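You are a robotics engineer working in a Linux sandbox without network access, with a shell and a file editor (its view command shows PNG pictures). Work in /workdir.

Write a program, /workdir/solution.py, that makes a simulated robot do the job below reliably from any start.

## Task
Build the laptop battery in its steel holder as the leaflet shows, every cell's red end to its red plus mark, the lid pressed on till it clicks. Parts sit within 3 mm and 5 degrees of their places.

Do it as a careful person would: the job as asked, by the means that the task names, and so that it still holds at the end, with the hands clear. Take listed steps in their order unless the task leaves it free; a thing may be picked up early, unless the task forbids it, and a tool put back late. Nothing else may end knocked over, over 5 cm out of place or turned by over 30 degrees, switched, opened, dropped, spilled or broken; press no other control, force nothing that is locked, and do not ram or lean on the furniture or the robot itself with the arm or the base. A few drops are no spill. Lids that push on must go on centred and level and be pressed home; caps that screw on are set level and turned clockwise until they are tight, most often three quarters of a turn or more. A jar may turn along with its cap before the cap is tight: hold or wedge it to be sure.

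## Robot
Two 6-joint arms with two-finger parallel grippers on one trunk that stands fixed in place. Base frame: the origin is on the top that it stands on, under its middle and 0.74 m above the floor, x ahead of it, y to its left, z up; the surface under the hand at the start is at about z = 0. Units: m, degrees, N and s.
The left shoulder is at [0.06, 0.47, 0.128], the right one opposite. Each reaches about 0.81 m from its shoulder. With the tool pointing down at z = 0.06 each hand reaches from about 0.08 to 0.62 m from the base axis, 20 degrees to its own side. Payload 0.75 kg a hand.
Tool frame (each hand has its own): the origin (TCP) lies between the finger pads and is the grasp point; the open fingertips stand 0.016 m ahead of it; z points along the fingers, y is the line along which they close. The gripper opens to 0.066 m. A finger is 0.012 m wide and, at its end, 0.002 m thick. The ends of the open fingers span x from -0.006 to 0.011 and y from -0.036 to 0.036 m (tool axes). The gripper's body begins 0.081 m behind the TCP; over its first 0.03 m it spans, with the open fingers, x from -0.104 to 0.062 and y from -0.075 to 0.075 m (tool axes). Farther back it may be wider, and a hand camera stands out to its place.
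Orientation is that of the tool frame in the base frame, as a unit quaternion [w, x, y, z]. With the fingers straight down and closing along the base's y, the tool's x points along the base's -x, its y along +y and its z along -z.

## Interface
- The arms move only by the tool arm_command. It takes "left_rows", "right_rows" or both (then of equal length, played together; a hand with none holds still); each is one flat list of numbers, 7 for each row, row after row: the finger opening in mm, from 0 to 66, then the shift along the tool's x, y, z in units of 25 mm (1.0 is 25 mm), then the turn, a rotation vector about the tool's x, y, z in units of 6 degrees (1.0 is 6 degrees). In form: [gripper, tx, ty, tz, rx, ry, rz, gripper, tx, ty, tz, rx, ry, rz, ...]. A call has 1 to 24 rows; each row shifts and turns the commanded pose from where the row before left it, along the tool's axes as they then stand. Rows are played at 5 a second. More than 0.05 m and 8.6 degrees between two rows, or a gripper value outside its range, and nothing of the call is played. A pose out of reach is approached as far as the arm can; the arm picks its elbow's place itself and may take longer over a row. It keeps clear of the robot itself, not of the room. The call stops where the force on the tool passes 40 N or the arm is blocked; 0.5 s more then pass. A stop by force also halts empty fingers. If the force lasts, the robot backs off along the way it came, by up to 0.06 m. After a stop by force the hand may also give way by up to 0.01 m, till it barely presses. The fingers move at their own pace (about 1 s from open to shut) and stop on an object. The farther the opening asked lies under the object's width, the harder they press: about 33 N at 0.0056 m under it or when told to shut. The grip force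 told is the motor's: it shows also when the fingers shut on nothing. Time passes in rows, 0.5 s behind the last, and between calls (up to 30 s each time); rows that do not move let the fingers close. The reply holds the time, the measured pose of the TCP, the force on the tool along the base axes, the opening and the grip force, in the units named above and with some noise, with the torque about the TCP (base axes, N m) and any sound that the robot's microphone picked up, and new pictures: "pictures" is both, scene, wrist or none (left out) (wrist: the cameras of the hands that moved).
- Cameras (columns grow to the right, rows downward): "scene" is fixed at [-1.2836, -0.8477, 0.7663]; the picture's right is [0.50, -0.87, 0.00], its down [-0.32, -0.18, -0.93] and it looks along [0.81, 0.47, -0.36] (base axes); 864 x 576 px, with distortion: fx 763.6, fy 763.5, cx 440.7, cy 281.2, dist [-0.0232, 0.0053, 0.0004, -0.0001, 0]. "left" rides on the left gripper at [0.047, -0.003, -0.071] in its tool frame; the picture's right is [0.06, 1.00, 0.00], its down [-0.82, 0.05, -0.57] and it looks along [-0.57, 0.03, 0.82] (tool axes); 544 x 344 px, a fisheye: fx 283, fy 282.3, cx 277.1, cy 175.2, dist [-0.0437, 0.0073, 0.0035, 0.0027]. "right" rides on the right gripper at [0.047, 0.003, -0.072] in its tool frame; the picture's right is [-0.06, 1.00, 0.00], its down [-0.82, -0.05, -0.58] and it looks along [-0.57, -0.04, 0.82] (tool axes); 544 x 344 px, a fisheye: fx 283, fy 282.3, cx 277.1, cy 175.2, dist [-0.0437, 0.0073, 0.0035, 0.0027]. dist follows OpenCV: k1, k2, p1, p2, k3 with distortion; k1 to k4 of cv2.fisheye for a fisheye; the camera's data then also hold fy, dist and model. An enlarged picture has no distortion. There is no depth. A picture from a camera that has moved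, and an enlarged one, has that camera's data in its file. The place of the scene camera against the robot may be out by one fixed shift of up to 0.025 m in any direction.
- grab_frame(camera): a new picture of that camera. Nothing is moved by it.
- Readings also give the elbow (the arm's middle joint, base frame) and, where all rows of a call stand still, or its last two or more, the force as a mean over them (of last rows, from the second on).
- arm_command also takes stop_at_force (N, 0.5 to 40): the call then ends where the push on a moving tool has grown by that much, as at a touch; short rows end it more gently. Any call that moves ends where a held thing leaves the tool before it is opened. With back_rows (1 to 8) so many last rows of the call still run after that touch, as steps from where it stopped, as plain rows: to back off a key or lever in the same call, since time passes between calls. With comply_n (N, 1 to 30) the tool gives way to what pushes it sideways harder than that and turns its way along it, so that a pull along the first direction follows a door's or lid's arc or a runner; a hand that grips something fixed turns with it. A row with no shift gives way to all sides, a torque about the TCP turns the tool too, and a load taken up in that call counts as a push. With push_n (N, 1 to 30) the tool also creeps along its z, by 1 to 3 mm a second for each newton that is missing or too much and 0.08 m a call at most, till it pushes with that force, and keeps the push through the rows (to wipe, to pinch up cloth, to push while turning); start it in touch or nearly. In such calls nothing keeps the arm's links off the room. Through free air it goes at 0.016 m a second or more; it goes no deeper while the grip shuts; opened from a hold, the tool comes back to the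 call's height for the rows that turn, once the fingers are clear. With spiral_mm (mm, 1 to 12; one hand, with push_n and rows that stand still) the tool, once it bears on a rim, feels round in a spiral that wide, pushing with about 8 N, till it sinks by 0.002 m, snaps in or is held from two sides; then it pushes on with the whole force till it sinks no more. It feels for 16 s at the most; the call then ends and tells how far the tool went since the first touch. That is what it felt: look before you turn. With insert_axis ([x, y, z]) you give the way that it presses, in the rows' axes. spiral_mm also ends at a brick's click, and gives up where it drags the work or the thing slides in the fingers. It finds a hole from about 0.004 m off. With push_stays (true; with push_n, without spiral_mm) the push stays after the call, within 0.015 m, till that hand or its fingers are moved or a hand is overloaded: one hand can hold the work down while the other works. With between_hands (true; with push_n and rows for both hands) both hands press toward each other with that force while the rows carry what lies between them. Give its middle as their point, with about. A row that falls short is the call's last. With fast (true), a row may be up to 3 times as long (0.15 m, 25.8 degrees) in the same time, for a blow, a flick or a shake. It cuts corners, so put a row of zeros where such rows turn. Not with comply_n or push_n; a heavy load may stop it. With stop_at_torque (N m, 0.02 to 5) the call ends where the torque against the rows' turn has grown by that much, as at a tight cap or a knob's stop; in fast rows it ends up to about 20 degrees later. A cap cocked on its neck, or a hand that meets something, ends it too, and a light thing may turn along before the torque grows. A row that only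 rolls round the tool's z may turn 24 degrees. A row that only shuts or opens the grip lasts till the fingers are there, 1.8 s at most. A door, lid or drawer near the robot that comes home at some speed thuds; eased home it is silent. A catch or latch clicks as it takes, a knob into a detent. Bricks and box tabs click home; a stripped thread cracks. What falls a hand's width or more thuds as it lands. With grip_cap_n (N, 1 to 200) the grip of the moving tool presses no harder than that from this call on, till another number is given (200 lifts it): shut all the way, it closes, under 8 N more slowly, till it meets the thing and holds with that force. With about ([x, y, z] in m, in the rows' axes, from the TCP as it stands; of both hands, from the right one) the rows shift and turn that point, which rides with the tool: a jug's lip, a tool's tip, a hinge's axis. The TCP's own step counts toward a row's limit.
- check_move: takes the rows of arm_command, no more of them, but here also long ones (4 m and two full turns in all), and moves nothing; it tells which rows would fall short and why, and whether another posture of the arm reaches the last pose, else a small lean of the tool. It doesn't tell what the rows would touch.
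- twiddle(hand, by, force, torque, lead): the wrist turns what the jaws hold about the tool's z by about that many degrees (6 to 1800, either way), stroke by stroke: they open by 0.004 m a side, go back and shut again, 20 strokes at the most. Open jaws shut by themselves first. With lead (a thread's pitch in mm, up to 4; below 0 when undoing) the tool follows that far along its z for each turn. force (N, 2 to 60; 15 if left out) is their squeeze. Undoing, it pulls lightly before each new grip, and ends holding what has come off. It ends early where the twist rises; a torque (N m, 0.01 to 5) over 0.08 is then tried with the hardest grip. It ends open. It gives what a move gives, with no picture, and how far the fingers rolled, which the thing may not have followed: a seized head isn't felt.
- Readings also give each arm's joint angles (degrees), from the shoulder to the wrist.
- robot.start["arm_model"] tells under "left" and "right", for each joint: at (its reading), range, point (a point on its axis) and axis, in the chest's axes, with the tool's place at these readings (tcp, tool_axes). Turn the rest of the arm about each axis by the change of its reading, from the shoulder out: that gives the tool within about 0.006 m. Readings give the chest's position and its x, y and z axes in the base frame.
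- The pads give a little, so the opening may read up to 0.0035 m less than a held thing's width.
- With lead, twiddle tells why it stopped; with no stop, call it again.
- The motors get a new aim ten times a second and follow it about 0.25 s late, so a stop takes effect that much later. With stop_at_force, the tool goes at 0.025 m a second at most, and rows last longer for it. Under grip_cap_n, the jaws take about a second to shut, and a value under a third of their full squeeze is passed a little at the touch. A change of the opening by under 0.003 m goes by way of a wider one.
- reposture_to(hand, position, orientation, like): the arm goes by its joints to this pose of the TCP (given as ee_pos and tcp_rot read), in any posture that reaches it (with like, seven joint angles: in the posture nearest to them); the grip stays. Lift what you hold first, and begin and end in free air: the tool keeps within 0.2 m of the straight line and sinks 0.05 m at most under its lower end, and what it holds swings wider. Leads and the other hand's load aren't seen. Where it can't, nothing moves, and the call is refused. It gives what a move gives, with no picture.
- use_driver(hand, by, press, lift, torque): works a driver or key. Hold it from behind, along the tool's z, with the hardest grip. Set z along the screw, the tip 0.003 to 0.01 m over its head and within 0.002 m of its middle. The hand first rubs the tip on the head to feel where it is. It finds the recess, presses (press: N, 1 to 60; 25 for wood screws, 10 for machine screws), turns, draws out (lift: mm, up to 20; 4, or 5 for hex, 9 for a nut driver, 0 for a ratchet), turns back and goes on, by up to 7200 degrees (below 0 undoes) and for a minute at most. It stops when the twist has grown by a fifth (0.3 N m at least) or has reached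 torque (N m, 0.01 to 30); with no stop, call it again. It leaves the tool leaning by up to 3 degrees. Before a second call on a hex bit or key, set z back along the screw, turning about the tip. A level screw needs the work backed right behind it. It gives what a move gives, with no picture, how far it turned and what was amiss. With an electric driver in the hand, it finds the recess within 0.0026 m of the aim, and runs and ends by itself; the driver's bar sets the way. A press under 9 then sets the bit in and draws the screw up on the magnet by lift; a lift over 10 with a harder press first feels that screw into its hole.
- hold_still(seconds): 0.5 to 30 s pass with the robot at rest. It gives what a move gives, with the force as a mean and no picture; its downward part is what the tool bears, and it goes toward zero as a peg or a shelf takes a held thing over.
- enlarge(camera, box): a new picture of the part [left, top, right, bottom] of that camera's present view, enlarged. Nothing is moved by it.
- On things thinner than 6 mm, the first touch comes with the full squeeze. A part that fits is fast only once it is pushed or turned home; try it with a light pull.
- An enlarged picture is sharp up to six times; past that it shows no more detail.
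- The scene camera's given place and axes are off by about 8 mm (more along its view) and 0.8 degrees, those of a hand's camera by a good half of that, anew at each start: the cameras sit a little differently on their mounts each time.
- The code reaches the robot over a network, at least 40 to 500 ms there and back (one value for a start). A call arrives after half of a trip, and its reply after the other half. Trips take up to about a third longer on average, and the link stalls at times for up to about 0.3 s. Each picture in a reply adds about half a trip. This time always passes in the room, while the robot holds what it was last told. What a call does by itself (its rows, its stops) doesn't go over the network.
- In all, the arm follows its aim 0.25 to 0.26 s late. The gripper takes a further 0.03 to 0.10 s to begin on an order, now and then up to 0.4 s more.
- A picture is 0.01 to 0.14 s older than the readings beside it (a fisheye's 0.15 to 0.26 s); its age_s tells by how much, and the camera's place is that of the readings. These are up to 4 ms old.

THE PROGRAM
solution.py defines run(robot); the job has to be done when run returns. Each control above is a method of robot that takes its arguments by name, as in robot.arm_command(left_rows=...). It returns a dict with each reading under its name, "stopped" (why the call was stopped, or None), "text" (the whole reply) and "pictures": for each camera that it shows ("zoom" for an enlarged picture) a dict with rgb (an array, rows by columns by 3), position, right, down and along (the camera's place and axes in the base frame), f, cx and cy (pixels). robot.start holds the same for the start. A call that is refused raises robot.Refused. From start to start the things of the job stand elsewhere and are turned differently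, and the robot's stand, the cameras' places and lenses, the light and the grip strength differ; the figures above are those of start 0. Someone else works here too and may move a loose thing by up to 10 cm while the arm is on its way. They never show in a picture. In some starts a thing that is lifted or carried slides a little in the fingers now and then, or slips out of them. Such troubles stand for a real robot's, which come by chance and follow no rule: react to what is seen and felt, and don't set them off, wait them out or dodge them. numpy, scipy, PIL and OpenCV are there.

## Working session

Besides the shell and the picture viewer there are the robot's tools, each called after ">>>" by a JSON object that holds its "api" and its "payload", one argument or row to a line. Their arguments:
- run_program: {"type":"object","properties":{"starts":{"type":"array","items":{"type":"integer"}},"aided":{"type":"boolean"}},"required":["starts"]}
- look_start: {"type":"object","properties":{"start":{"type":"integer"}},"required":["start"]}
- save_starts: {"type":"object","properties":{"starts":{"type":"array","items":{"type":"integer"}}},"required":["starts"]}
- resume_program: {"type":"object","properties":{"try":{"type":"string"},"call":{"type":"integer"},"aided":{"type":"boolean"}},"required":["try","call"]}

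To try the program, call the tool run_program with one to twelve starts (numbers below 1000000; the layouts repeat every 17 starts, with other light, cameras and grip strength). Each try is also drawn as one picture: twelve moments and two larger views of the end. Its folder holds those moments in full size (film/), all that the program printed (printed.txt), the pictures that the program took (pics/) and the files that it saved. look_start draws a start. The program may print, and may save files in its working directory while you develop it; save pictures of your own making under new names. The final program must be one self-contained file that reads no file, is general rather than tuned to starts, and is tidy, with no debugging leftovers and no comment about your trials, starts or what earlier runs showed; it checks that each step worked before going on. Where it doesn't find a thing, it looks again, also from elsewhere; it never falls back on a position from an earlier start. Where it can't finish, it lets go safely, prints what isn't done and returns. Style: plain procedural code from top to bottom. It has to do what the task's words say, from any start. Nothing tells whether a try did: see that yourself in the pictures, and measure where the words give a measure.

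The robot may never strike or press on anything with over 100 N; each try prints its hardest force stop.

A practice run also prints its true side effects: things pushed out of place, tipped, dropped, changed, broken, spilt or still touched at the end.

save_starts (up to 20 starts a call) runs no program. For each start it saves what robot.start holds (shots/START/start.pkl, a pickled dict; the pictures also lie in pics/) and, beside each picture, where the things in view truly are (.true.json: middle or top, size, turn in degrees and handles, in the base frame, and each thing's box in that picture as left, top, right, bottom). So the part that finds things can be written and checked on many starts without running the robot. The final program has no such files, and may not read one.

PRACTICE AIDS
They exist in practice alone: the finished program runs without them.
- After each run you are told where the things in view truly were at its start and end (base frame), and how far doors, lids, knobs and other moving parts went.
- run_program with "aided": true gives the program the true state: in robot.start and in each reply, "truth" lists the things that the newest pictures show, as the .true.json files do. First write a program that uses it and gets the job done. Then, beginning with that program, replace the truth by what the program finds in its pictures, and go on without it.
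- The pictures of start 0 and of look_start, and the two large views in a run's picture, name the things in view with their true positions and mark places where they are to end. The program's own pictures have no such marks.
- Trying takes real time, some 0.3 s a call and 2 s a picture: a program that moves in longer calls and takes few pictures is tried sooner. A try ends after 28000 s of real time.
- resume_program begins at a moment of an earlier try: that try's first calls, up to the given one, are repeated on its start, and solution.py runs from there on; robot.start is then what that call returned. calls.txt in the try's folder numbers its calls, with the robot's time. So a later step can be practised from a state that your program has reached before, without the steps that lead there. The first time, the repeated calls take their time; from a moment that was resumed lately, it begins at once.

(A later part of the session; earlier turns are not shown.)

```bash
cd /workdir/src && ls -la && cat build.sh && wc -l *.py && cat a_geometry.py
```

```text
total 140
drwxr-xr-x  2 agent agent  4096 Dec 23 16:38 .
drwxr-xr-x 10 agent agent  4096 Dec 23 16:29 ..
-rw-r--r--  1 agent agent  3999 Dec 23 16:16 _state.py
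-rw-r--r--  1 agent agent  7202 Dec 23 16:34 a_geometry.py
-rw-r--r--  1 agent agent 12972 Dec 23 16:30 b_vision.py
-rwxr-xr-x  1 agent agent   168 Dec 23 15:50 build.sh
-rw-r--r--  1 agent agent  5566 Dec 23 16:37 c_motion.py
-rw-r--r--  1 agent agent 14863 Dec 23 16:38 d_task.py
-rw-r--r--  1 agent agent  2422 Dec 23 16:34 dims.py
-rw-r--r--  1 agent agent   776 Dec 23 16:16 e1.py
-rw-r--r--  1 agent agent   567 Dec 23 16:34 gl.py
-rw-r--r--  1 agent agent 40603 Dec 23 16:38 main.py
-rw-r--r--  1 agent agent  1234 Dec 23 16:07 mk.py
-rw-r--r--  1 agent agent   665 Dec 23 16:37 rp.py
-rw-r--r--  1 agent agent  1803 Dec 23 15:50 t1.py
-rw-r--r--  1 agent agent   734 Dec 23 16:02 tr.py
-rw-r--r--  1 agent agent  3303 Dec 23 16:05 v.py
-rw-r--r--  1 agent agent  3364 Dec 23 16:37 z_dev.py
#!/bin/sh
cd /workdir/src && cat a_geometry.py b_vision.py c_motion.py d_task.py > main.py && cat main.py "$@" > ../solution.py && python3 -m py_compile ../solution.py
    10 _state.py
   157 a_geometry.py
   212 b_vision.py
   138 c_motion.py
   300 d_task.py
    36 dims.py
     9 e1.py
     9 gl.py
   807 main.py
    26 mk.py
    10 rp.py
    24 t1.py
     8 tr.py
    61 v.py
    55 z_dev.py
  1862 total
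"""Build the six-cell laptop battery in its steel holder, guided by the two hand cameras.

Lengths are in mm and angles in degrees. A pose is a 4 x 4 matrix in the base frame. A thing's x
points to the battery's plus end, its y to the rear and its z up. A hand's origin lies between the
ends of its fingers; its z points up the fingers, and its x is the way its camera looks.
"""
import cv2
import numpy as np
from numpy.linalg import inv, norm
from scipy.ndimage import gaussian_filter1d
from scipy.spatial import ConvexHull
from scipy.spatial.transform import Rotation


# ---------------------------------------------------------------- poses

def pose(x=0.0, y=0.0, z=0.0, yaw=0.0, pitch=0.0, roll=0.0):
    out = np.eye(4)
    out[:3, :3] = Rotation.from_euler("ZYX", [yaw, pitch, roll], degrees=True).as_matrix()
    out[:3, 3] = x, y, z
    return out


def from_twist(twist):
    out = np.eye(4)
    out[:3, :3] = Rotation.from_rotvec(twist[3:], degrees=True).as_matrix()
    out[:3, 3] = twist[:3]
    return out


def to_twist(frame):
    return np.r_[frame[:3, 3], Rotation.from_matrix(frame[:3, :3]).as_rotvec(degrees=True)]


def moved(frame, points):
    return np.asarray(points, float) @ frame[:3, :3].T + frame[:3, 3]


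def put_at(frame, point):
    return pose(*(point - frame[:3, 3])) @ frame


def yaw_of(frame):
    return np.degrees(np.arctan2(frame[1, 0], frame[0, 0]))


def unit(vectors):
    return vectors / (norm(vectors, axis=-1, keepdims=True) + 1e-12)


# ---------------------------------------------------------------- shapes of the things

def solid(points, tint):
    """A convex body of one colour, with its faces and the edges between them."""
    points = np.array(points, float)
    hull = ConvexHull(points)
    ends, sides = [], []
    for i, neighbours in enumerate(hull.neighbors):
        for k, j in enumerate(neighbours):
            if i < j and hull.equations[i, :3] @ hull.equations[j, :3] < 0.9999:
                ends.append(np.delete(hull.simplices[i], k))
                sides.append(hull.equations[[i, j]])
    middle = points.mean(0)
    return {"points": points, "ends": np.array(ends), "sides": np.array(sides), "tint": tint, "middle": middle,
            "radius": norm(points - middle, axis=1).max(), "planes": np.unique(hull.equations.round(6), axis=0)}


def corners(xs, ys, zs):
    return [(x, y, z) for x in xs for y in ys for z in zs]


def box(xs, ys, zs, tint):
    return solid(corners(xs, ys, zs), tint)


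def rod(profile, tint):
    angles = np.radians(np.arange(0, 360, 12))
    return solid([(x, radius * np.cos(a), radius * np.sin(a)) for x, radius in profile for a in angles], tint)


def holder_shape():
    shape = [box((-125, 125), (-48, 48), (0, 12), "steel"), box((-100, 100), (-46.8, -35.85), (12, 12.1), "yellow")]
    bar = [(0, 12), (0, 16.4), (1.8, 18.2), (4.5, 18.2), (4.5, 12)]
    for a in (-1, 1):
        for b in (-1, 1):
            shape.append(solid([(a * (107.45 + d), b * y, z) for d, z in bar for y in (12.2, 28.45)], "blue"))
            shape.append(solid([(a * x, b * (28.35 + d), z) for d, z in bar for x in (91.8, 111.95)], "blue"))
    return shape


def shell_shape():
    shape = [box((-107, 107), (-27.6, 27.6), (0, 1.8), "black"), box((-105, 105), (15.7, 18), (1.8, 10.5), "black"),
             box((-105, 105), (-6.3, -3.8), (1.8, 10.5), "black"), box((-105.5, 105.5), (21.15, 25.7), (1.8, 9.1), "white")]
    wall = [(0, 0), (0, 11.6), (0.5, 12.1), (1.5, 12.1), (1.5, 0)]
    for a in (-1, 1):
        shape.append(solid([(x, a * (27.65 - d), z) for d, z in wall for x in (-106.5, 106.5)], "black"))
        shape.append(solid([(a * (107 - d), y, z) for d, z in wall for y in (-27.15, 27.15)], "black"))
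        shape.append(box((a * 57.5, a * 105.5), (18, 21.15), (1.8, 9.1), "white"))
        shape += [box((a * PITCH / 2 + b * 2, a * PITCH / 2 + b * 3.3), (-26, 16), (1.8, 8), "black") for b in (-1, 1)]
    for x in (-PITCH, 0, PITCH):
        for y in (REAR_ROW, FRONT_ROW):
            shape += [box((x + 16.36, x + 30.92), (y - 6.4, y + 6.4), (1.8, 1.85), "red"),
                      box((x + 18.9, x + 28.27), (y - 0.2, y + 1.8), (1.8, 1.87), "white"),
                      box((x + 22.55, x + 24.6), (y - 3.94, y + 5.54), (1.8, 1.87), "white"),
                      box((x - 27, x - 22.65), (y + 0.74, y + 2.8), (1.8, 1.87), "white")]
    return shape


def fingertips(opening):
    return [solid(corners((-5, 5), (a * (opening / 2 - 0.15), a * (opening / 2 + 1.45)), (0,))
                  + corners((-9, 14), (a * (opening / 2 + 2.4), a * (opening / 2 + 14.35)), (24,)), "black") for a in (-1, 1)]


def fingers(opening):
    """Somewhat more than what the fingers hide from their camera."""
    shape, y = [], opening / 2 - 0.2
    for a in (-1, 1):
        shape.append(solid(corners((-5.4, 5.4), (a * (y - 0.3), a * (y + 2)), (0,))
                           + corners((-16.5, 28.5), (a * (y + 5), a * (y + 36)), (56,)), "hidden"))
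        shape.append(box((-16.5, 22.5), (a * (y + 8), a * (y + 45)), (41, 76), "hidden"))
    return shape


PITCH, REAR_ROW, FRONT_ROW = 72.38, 6.02, -16.12
SHAPES = {
    "holder": holder_shape(),
    "shell": shell_shape(),
    "rack": [box((-104, 104), (-29.6, 29.6), (0, 5), "tan"), box((-19, 99), (-4, 4), (5, 13), "tan"),
             box((-92.7, -83.7), (-24, 24), (5, 13), "tan"), box((-52.7, -43.7), (-24, 24), (5, 13), "tan")],
    "plate": [box((-1.8, 1.8), (-19.8, 19.8), (15, 17), "ivory"), box((-0.8, 0.8), (-19.8, 19.8), (0, 4.5), "ivory"),
              box((-1.8, 1.8), (-19.8, -17.8), (4.5, 15), "ivory"), box((-1.8, 1.8), (17.8, 19.8), (4.5, 15), "ivory"),
              box((-1.8, 1.8), (-17.8, 17.8), (4.5, 15), "steel")],
    "board": [box((-55, 55), (-0.8, 0.8), (0, 16), "olive"), box((-13.1, 13.1), (0.8, 5.6), (10.2, 16.4), "blue")],
    "cell": [rod(((-32.3, 8.4), (-31.7, 9), (20.5, 9)), "green"), rod(((20.5, 9), (31, 9)), "red"),
             rod(((-32.45, 7.4), (-32.3, 7.4)), "metal")],
    "lid": [solid(corners((-109, 109), (-29.5, 29.5), (0, 13.7)) + corners((-108.7, 108.7), (-29.2, 29.2), (14,)), "black"),
            box((-34, 22.4), (-5.2, 4.6), (14, 14.1), "white")],
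}

# The mix of red, green and blue that rises on entering a body of each tint.
CONTRAST = {"red": (1, -0.5, -0.5), "green": (-0.8, 1, -0.2), "blue": (-1, 0, 1), "yellow": (0.5, 0.5, -1), "tan": (1, 0, -1),
            "black": (-0.33, -0.33, -0.33), "white": (0, 0.5, 0.5), "ivory": (-0.5, 0, 1), "olive": (-1.2, 2, -0.8),
            "metal": (0.8, -1, 0.2)}
FAINT = ("metal", "olive")

# Where the parts stand in the parts rack, and where they belong in the shell, in the leaflet's order.
RACKED = {"plate 1": pose(-88.2, 0, 5), "plate 2": pose(-48.2, 0, 5), "board": pose(40, 0.2, 5)}
SEATS = {"plate 1": pose(-PITCH / 2, -5, 1.8), "plate 2": pose(PITCH / 2, -5, 1.8), "board": pose(0, 19.15, 1.8),
         "cell 1": pose(PITCH, REAR_ROW, 10.9), "cell 2": pose(0, REAR_ROW, 10.9), "cell 3": pose(-PITCH, REAR_ROW, 10.9),
         "cell 4": pose(PITCH, FRONT_ROW, 10.9), "cell 5": pose(0, FRONT_ROW, 10.9), "cell 6": pose(-PITCH, FRONT_ROW, 10.9),
         "lid": pose(0, 0, 8)}


def kind(name):
    return name.split()[0]
```

```bash
cd /workdir/src && cat b_vision.py c_motion.py
```

```text
# ---------------------------------------------------------------- pictures

def project(picture, points):
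    if picture.get("model") != "fisheye":
        return picture["f"] * points[:, :2] / np.maximum(points[:, 2:], 1e-3) + (picture["cx"], picture["cy"])
    radius = norm(points[:, :2], axis=1, keepdims=True) + 1e-9
    angle = np.arctan2(radius, points[:, 2:])
    bent = angle * np.polyval([*picture["dist"][::-1], 1], angle ** 2)
    return points[:, :2] * bent / radius * (picture["f"], picture["fy"]) + (picture["cx"] - 0.5, picture["cy"] - 0.5)


def rays(picture, pixels):
    if picture.get("model") != "fisheye":
        return unit(np.c_[(pixels - (picture["cx"], picture["cy"])) / picture["f"], np.ones(len(pixels))])
    flat = (pixels - (picture["cx"] - 0.5, picture["cy"] - 0.5)) / (picture["f"], picture["fy"])
    angle = bent = norm(flat, axis=1, keepdims=True)
    for _ in range(8):
        angle = bent / np.polyval([*picture["dist"][::-1], 1], angle ** 2)
    return np.c_[unit(flat) * np.sin(angle), np.cos(angle)]


def sample(image, pixels):
    pixels = pixels.astype(np.float32)
    return cv2.remap(image.astype(np.float32), pixels[..., 0], pixels[..., 1], cv2.INTER_LINEAR, borderMode=cv2.BORDER_REPLICATE)


def in_picture(picture, pixels):
    return np.all((pixels > 4) & (pixels < np.array(picture["rgb"].shape[1::-1]) - 5), axis=-1)


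def cast(scene, directions):
    """Distance and tint of what each ray meets first; the scene lists (pose before the camera, shape)."""
    depth, tint = np.full(len(directions), np.inf), np.full(len(directions), "", "U8")
    for frame, shape in scene:
        eye, ways = inv(frame)[:3, 3], directions @ frame[:3, :3]
        for body in shape:
            toward = body["middle"] - eye
            near = np.flatnonzero(toward @ toward - (ways @ toward) ** 2 < body["radius"] ** 2)
            if len(near):
                slope = ways[near] @ body["planes"][:, :3].T + 1e-12
                reach = -(body["planes"] @ np.r_[eye, 1]) / slope
                enter, leave = np.where(slope < 0, reach, -np.inf).max(1), np.where(slope > 0, reach, np.inf).min(1)
                hit = (enter < leave) & (enter > 0) & (enter < depth[near])
                depth[near[hit]], tint[near[hit]] = enter[hit], body["tint"]
    return depth, tint


def outline(picture, frame, model, others):
    """Points of the model's visible colour borders, with their inward direction in the picture and their contrast.

    A point is worth the more, the fewer others share its tint and direction.
    """
    found = [np.zeros((0, 12))]
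    tints = []
    for place, shape in model:
        eye = inv(frame @ place)[:, 3]
        for body in shape:
            if body["tint"] in CONTRAST:
                facing = body["sides"] @ eye > 0
                for a, b in body["points"][body["ends"][facing[:, 0] != facing[:, 1]]]:
                    count = int(min(150, picture["f"] * norm(unit(a - eye[:3]) - unit(b - eye[:3])) / 5 + 0.7))
                    a, b, middle = moved(place, [a, b, body["middle"]])
                    points = a + np.outer((np.arange(count) + 0.5) / max(count, 1), b - a)
                    found.append(np.c_[points, np.tile(np.r_[b - a, middle, CONTRAST[body["tint"]]], (count, 1))])
                    tints += [body["tint"]] * count
    found = np.vstack(found)
    seen = moved(frame, found[:, :3])
    keep = in_picture(picture, project(picture, seen)) & (seen[:, 2] > 10)
    points, along, middle, contrast = np.hsplit(found[keep], 4)
    seen, tints = seen[keep], np.array(tints, "U8")[keep]
    pixels = project(picture, seen)
    inward = unit(project(picture, moved(frame, points + 1e-3 * along)) - pixels) @ [[0, 1], [-1, 0]]
    inward *= np.sign(np.sum((project(picture, moved(frame, points + 1e-3 * (middle - points))) - pixels) * inward, 1))[:, None]
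    scene = [(frame @ place, shape) for place, shape in model] + others
    depth, met = cast(scene, rays(picture, np.vstack([pixels, pixels + 1.5 * inward, pixels - 1.5 * inward])))
    _, inside, outside = np.split(met, 3)
    keep = (depth[:len(seen)] > norm(seen, axis=1) - 0.5) & (inside == tints) & (outside != tints) & (outside != "hidden")
    group = np.unique(np.char.add(tints, np.abs(along).argmax(1).astype(str))[keep], return_inverse=True)[1]
    return {"picture": picture, "points": points[keep], "pixels": pixels[keep], "inward": inward[keep], "contrast": contrast[keep],
            "tints": tints[keep], "worth": np.bincount(group)[group] ** -0.5}


def find_edges(border, reach):
    """Adds where the picture shows each point of the border, within reach pixels, and how clearly."""
    steps = np.arange(-reach - 3, reach + 3.01, 0.5)
    line = border["pixels"][:, None] + steps[:, None] * border["inward"][:, None]
    beside = (border["inward"] @ [[0, 1], [-1, 0]])[:, None]
    colours = sum(sample(border["picture"]["rgb"], line + side * beside) for side in (-1.5, 0, 1.5)) / 3
    rise = 2 * gaussian_filter1d(np.sum(colours * border["contrast"][:, None], 2), 1.6, order=1, mode="nearest")
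    before, here, after, steps = rise[:, 5:-7], rise[:, 6:-6], rise[:, 7:-5], steps[6:-6]
    peaks = np.where((here >= before) & (here > after), here, 0)
    best = np.arange(len(here)), np.argmax(peaks * np.exp(-0.5 * (steps / (0.8 * reach)) ** 2), 1)
    fine = 0.25 * (after - before)[best] / np.maximum((2 * here - before - after)[best], 1e-6)
    shift = np.where(peaks[best] > 0, steps[best[1]] + fine, 0)
    border.update(edges=border["pixels"] + shift[:, None] * border["inward"], clear=np.clip((peaks[best] - 1) / 3, 0, 1),
                  reach=np.full(len(shift), reach))


def fit(views, model, placed, doubt, guess, reaches):
    """Finds the numbers x for which the model, at placed(view, x) before the camera, lies on the pictures' edges.

    doubt is how far from zero each number is likely to be.
    """
    x, stiffness = np.array(guess, float), np.diag(np.array(doubt, float) ** -2)
    for reach in reaches:
        borders = [(view, outline(picture, placed(view, x), model, view["others"])) for view in views for picture in view["pictures"]]
        borders = [(view, border) for view, border in borders if len(border["points"]) > 5]
        if not borders:
            break
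        for view, border in borders:
            zoom = border["picture"]["f"] / view["pictures"][0]["f"]
            find_edges(border, max(3, round(reach * zoom ** (1 if reach > 3 else 0.5))))
        clear, scale = (np.concatenate([border[key] for _, border in borders]) for key in ("clear", "reach"))
        for width in (1, 0.7, 0.5, 0.35, 0.25, 0.25):
            misses = misfit(borders, placed, x)
            slopes = np.transpose([(misfit(borders, placed, x + step) - misses) / 1e-3 for step in 1e-3 * np.eye(len(x))])
            weights = clear / (1 + (misses / (width * scale)) ** 2) ** 2 / 4
            x -= np.linalg.solve(slopes.T @ (weights[:, None] * slopes) + stiffness, slopes.T @ (weights * misses) + stiffness @ x)
    return x


def misfit(borders, placed, x):
    return np.concatenate([np.sum((project(b["picture"], moved(placed(view, x), b["points"])) - b["edges"]) * b["inward"], 1)
                           for view, b in borders])


def contrast_at(border, pixels):
    """How plainly, from -1 to 1, the picture shows each point of the border at those pixels."""
    image = cv2.GaussianBlur(border["picture"]["rgb"].astype(np.float32), (0, 0), 1.2)
    rise = sample(image, pixels + 2 * border["inward"]) - sample(image, pixels - 2 * border["inward"])
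    return np.tanh(np.sum(rise * border["contrast"], -1) / 15)


def shown(view, model, frame):
    """How plainly, up to 1, the view shows the borders of all the model's tints at that pose before the camera."""
    borders = [outline(picture, frame, model, view["others"]) for picture in view["pictures"]]
    borders = [dict(border, plain=contrast_at(border, border["pixels"][None])[0]) for border in borders if len(border["points"]) > 5]
    if not borders:
        return 0.0
    plain, worth, tints = (np.concatenate([border[key] for border in borders]) for key in ("plain", "worth", "tints"))
    names, counts = np.unique(tints, return_counts=True)
    scores = [max(0.03, np.average(plain[tints == name], weights=worth[tints == name])) for name in names]
    return np.exp(np.average(np.log(scores), weights=np.minimum(counts, 10) * ~np.isin(names, FAINT) + 1e-6))


def scan(view, model, frame, spans, step):
    """The twist, on a grid of that step within the spans, at which the model's outline shows the most contrast."""
    picture = view["pictures"][0]
    border = outline(picture, frame, model, view["others"])
    if len(border["points"]) <= 5:
        return np.zeros(6)
    few = np.unique((np.cumsum(border["worth"]) * 250 / border["worth"].sum()).astype(int), return_index=True)[1]
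    worth = np.maximum(border["worth"], border["worth"].sum() / 250)[few]
    border.update({key: border[key][few] for key in ("points", "inward", "contrast")})
    steps = [step] * 3 + [np.degrees(step / norm(border["points"], axis=1).max())] * 3
    axes = [size * np.arange(-int(span / size), int(span / size) + 1) for span, size in zip(spans, steps)]
    shifts, twists, scores = np.array(corners(*axes[:3])), [], []
    for turn in corners(*axes[3:]):
        cloud = moved(from_twist((0, 0, 0) + turn), border["points"]) + shifts[:, None]
        pixels = project(picture, moved(frame, cloud.reshape(-1, 3))).reshape(len(shifts), -1, 2)
        twists.append(np.c_[shifts, np.tile(turn, (len(shifts), 1))])
        scores.append(np.average(contrast_at(border, pixels), 1, worth))
    return np.vstack(twists)[np.argmax(np.concatenate(scores) - 0.003 * norm(np.vstack(twists), axis=1))]


def tint_masks(rgb):
    """The pixels of each tint, judged against the grey of the table."""
    colours = cv2.GaussianBlur(rgb.astype(np.float32), (0, 0), 0.7) + 8
    red, blue, light = np.log(colours[..., 0] / colours[..., 1]), np.log(colours[..., 2] / colours[..., 1]), colours.mean(2)
    grey = (np.abs(red) < 0.2) & (np.abs(blue) < 0.2) & (light > 0.7 * np.percentile(light, 80))
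    if grey.any():
        red, blue, light = red - np.median(red[grey]), blue - np.median(blue[grey]), light / np.median(light[grey])
    return {"red": (red > 0.35) & (blue > -0.3), "green": (red < -0.3) & (blue < 0.05), "blue": (blue > 0.2) & (red < -0.1),
            "yellow": (blue < -0.45) & (red > -0.05) & (red < 0.3), "tan": (blue > -0.45) & (blue < -0.13) & (red > 0.03) & (red < 0.3),
            "black": (light < 0.6) & (np.abs(red) < 0.3) & (np.abs(blue) < 0.3)}


def match(views, shape, height, tints, middle, span, count):
    """The likeliest level poses of a shape, as (score, pose), in a map of the table made from the views."""
    step, rim = 2.5, 2.5 * round(max(norm(body["points"], axis=1).max() for body in shape) / 2.5 + 8)
    xs, ys = np.meshgrid(*(np.arange(m - span - rim, m + span + rim, step) for m in middle))
    maps, cover = np.zeros((len(tints),) + xs.shape, np.float32), np.full(xs.shape, 1e-6, np.float32)
    for view in views:
        picture = view["pictures"][0]
        points = moved(inv(view["camera"]), np.c_[xs.ravel(), ys.ravel(), np.full(xs.size, height)])
        pixels = project(picture, points)
        free = in_picture(picture, pixels) & (cast(view["others"], unit(points))[1] == "")
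        weight = (free * ((view["camera"][2, 3] - height) / norm(points, axis=1)) ** 6).reshape(xs.shape)
        masks = tint_masks(picture["rgb"])
        maps += [weight * sample(masks[tint], pixels.reshape(xs.shape + (2,))) for tint in tints]
        cover += weight
    us, vs = np.meshgrid(*[np.arange(-rim, rim + 0.1, step)] * 2)
    plan = cast([(pose(z=-1e5), shape)], unit(np.c_[us.ravel(), vs.ravel(), np.full(us.size, -1e5)]))[1].reshape(us.shape)
    yaws = np.arange(0, 360, 3)
    scores = np.zeros((len(yaws), len(xs) - len(us) + 1, xs.shape[1] - len(us) + 1), np.float32)
    for tint, seen in zip(tints, maps / cover):
        mask = (plan == tint).astype(np.float32)
        stencil = cv2.GaussianBlur(mask, (0, 0), 1.5) - 0.9 * cv2.GaussianBlur(mask, (0, 0), 5)
        stencil /= np.sum(stencil * mask)
        for k, yaw in enumerate(yaws):
            turned = cv2.warpAffine(stencil, cv2.getRotationMatrix2D((rim / step, rim / step), -float(yaw), 1), stencil.shape)
            scores[k] += np.log(np.clip(cv2.matchTemplate(seen, turned, cv2.TM_CCORR), 1e-3, None)) / len(tints)
    xs, ys = xs[:scores.shape[1], :scores.shape[2]] + rim, ys[:scores.shape[1], :scores.shape[2]] + rim
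    found = []
    for _ in range(count):
        k, i, j = np.unravel_index(scores.argmax(), scores.shape)
        found.append((np.exp(scores[k, i, j]), pose(xs[i, j], ys[i, j], 0, yaws[k])))
        apart = np.abs(moved(inv(found[-1][1]), np.stack([xs, ys, 0 * xs], -1)))
        scores[:, (apart[..., 0] < rim) & (apart[..., 1] < rim / 4)] = -np.inf
    return found


# ---------------------------------------------------------------- moving an arm

UPPER_ARM, FOREARM, WRIST = 305.94, 300.0, 199.8
HAND = pose(2.5, 0, 16, pitch=180)  # the hand's frame in the tool's
STRAIGHT = pose(pitch=90)[:3, :3]  # the tool's axes when the wrist is not bent


def joints_at(arm, hand):
    tool = hand @ inv(HAND)
    x, y, z = wrist = tool[:3, 3] - WRIST * tool[:3, 2] - arm["shoulder"]
    elbow = np.arccos(np.clip((wrist @ wrist - UPPER_ARM ** 2 - FOREARM ** 2) / (2 * UPPER_ARM * FOREARM), -1, 1))
    lift = -np.arctan2(z, np.hypot(x, y)) - np.arctan2(FOREARM * np.sin(elbow), UPPER_ARM + FOREARM * np.cos(elbow))
    forearm = Rotation.from_euler("ZY", [np.arctan2(y, x), lift + elbow])
    bend = forearm.inv() * Rotation.from_matrix(tool[:3, :3] @ STRAIGHT.T)
    return np.degrees([np.arctan2(y, x), lift, elbow, *bend.as_euler("XYX")])


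def hand_at(arm, joints):
    frame = pose(*arm["shoulder"], joints[0], joints[1]) @ pose(UPPER_ARM, pitch=joints[2]) @ pose(FOREARM)
    frame[:3, :3] = frame[:3, :3] @ Rotation.from_euler("XYX", joints[3:], degrees=True).as_matrix() @ STRAIGHT
    return frame @ pose(z=WRIST) @ HAND


def reading(arm, name):
    return np.array(arm["reply"][arm["side"] + "_" + name])


def read_pose(arm):
    """The hand's pose as the motors tell it."""
    tool = pose(*1000 * reading(arm, "ee_pos"))
    tool[:3, :3] = Rotation.from_quat(np.roll(reading(arm, "tcp_rot"), -1)).as_matrix()
    return tool @ HAND


def hand_pose(arm):
    """The hand's pose with the joints' errors taken out."""
    return hand_at(arm, joints_at(arm, read_pose(arm)) + arm["errors"])


def rows_through(arm, goals, stride=25, turn=8):
    rows, tool = [], read_pose(arm) @ inv(HAND)
    for goal in goals:
        goal = hand_at(arm, joints_at(arm, goal) - arm["errors"]) @ inv(HAND)
        way = to_twist(inv(tool) @ goal)
        count = int(max(norm(way[:3]) / stride, norm(way[3:]) / turn)) + 1
        for k in range(count):
            shift = Rotation.from_rotvec(-way[3:] * k / count, degrees=True).apply(way[:3] / count)
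            rows.append([arm["opening"], *shift / 25, *way[3:] / count / 6])
        tool = goal
    return rows


def play(arm, rows, **options):
    for first in range(0, len(rows), 24):
        flat = [float(value) for row in rows[first:first + 24] for value in row]
        arm["reply"] = arm["robot"].arm_command(**{arm["side"] + "_rows": flat}, **options)
        if arm["reply"]["stopped"]:
            raise RuntimeError(arm["reply"]["stopped"])


def rest(arm, count):
    return [[arm["opening"], 0, 0, 0, 0, 0, 0]] * count


def go(arm, *goals, stride=25):
    play(arm, rows_through(arm, goals, stride) + rest(arm, 1))


def set_opening(arm, opening):
    arm["opening"] = opening
    play(arm, rest(arm, 4))


def outward(arm, point):
    return unit((point - arm["shoulder"]) * (1, 1, 0))


def rise(arm, height):
    """Lifts the hand slowly by at least that much, leaning the aim against the sag toward the shoulder."""
    start = hand_pose(arm)
    go(arm, pose(*5 * outward(arm, start[:3, 3]) + (0, 0, 14)) @ start, pose(*6 * outward(arm, start[:3, 3]) + (0, 0, height + 14)) @ start, stride=6)
    short = start[2, 3] + height - hand_pose(arm)[2, 3]
    if short > 3:
        go(arm, pose(z=short + 3) @ hand_pose(arm), stride=6)


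def hub(arm):
    """A place on the arm's own side where the hand can turn freely, clear of the mast and the shoulder."""
    return pose(160, 220 * arm["sign"], 70, -90 * arm["sign"])


def route(arm, goal):
    """A way to the goal that stays above the things on the table and makes its large turns at the hub."""
    now, middle = hand_pose(arm), hub(arm)
    first, last = (pose(z=max(0, middle[2, 3] - end[2, 3])) @ end for end in (now, goal))
    turn = norm(to_twist(inv(now) @ goal)[3:])
    if norm(goal[:2, 3] - now[:2, 3]) < 170 and turn < 40:
        return [first, last, goal]
    return [first, put_at(now, middle[:3, 3])] + [middle] * int(turn > 120) + [put_at(goal, middle[:3, 3]), last, goal]


def travel(arm, goal):
    go(arm, *route(arm, goal))


def in_reach(arm, goals):
    flat = [float(value) for row in rows_through(arm, goals, 1000, 90) for value in row]
    return "short" not in arm["robot"].check_move(**{arm["side"] + "_rows": flat})["text"]


def park(arm):
    spot = pose(220, 330 * arm["sign"], 180, -90 * arm["sign"])
    if norm(spot[:3, 3] - hand_pose(arm)[:3, 3]) > 60:
        travel(arm, spot)


def glide(arm, goal, up=(0, 0, 1), guided=0.0, beyond=0.0):
    """Lowers the hand to the goal, or up to `beyond` past it, till it bears on something; gives its height above the goal.

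    Short even steps keep the joints sliding, and each makes up for part of the sideways error, except
    over the last `guided` mm, where the slot steers.
    """
    up, pushes = np.array(up, float), []
    for _ in range(60):
        now = hand_pose(arm)
        error = goal[:3, 3] - now[:3, 3]
        height = -error @ up
        pushes.append(reading(arm, "contact_force") @ up)
        if height < 0.5 - beyond or pushes[-1] - np.median(pushes[:5]) > 6.5:
            break
        step, gain = np.clip(0.09 * height, 1.5, 5), 0.55 * (height > guided)
        across = np.cross((0, 0, 1), outward(arm, now[:3, 3]))
        aside = gain * (error + height * up)
        turn = np.degrees(np.cross(aside @ across * across, up) / (WRIST + 16)) + gain * (to_twist(goal @ inv(now))[3:] @ up) * up
        go(arm, put_at(from_twist(np.r_[0, 0, 0, turn]) @ now, now[:3, 3] + aside - step * up))
    return height
```

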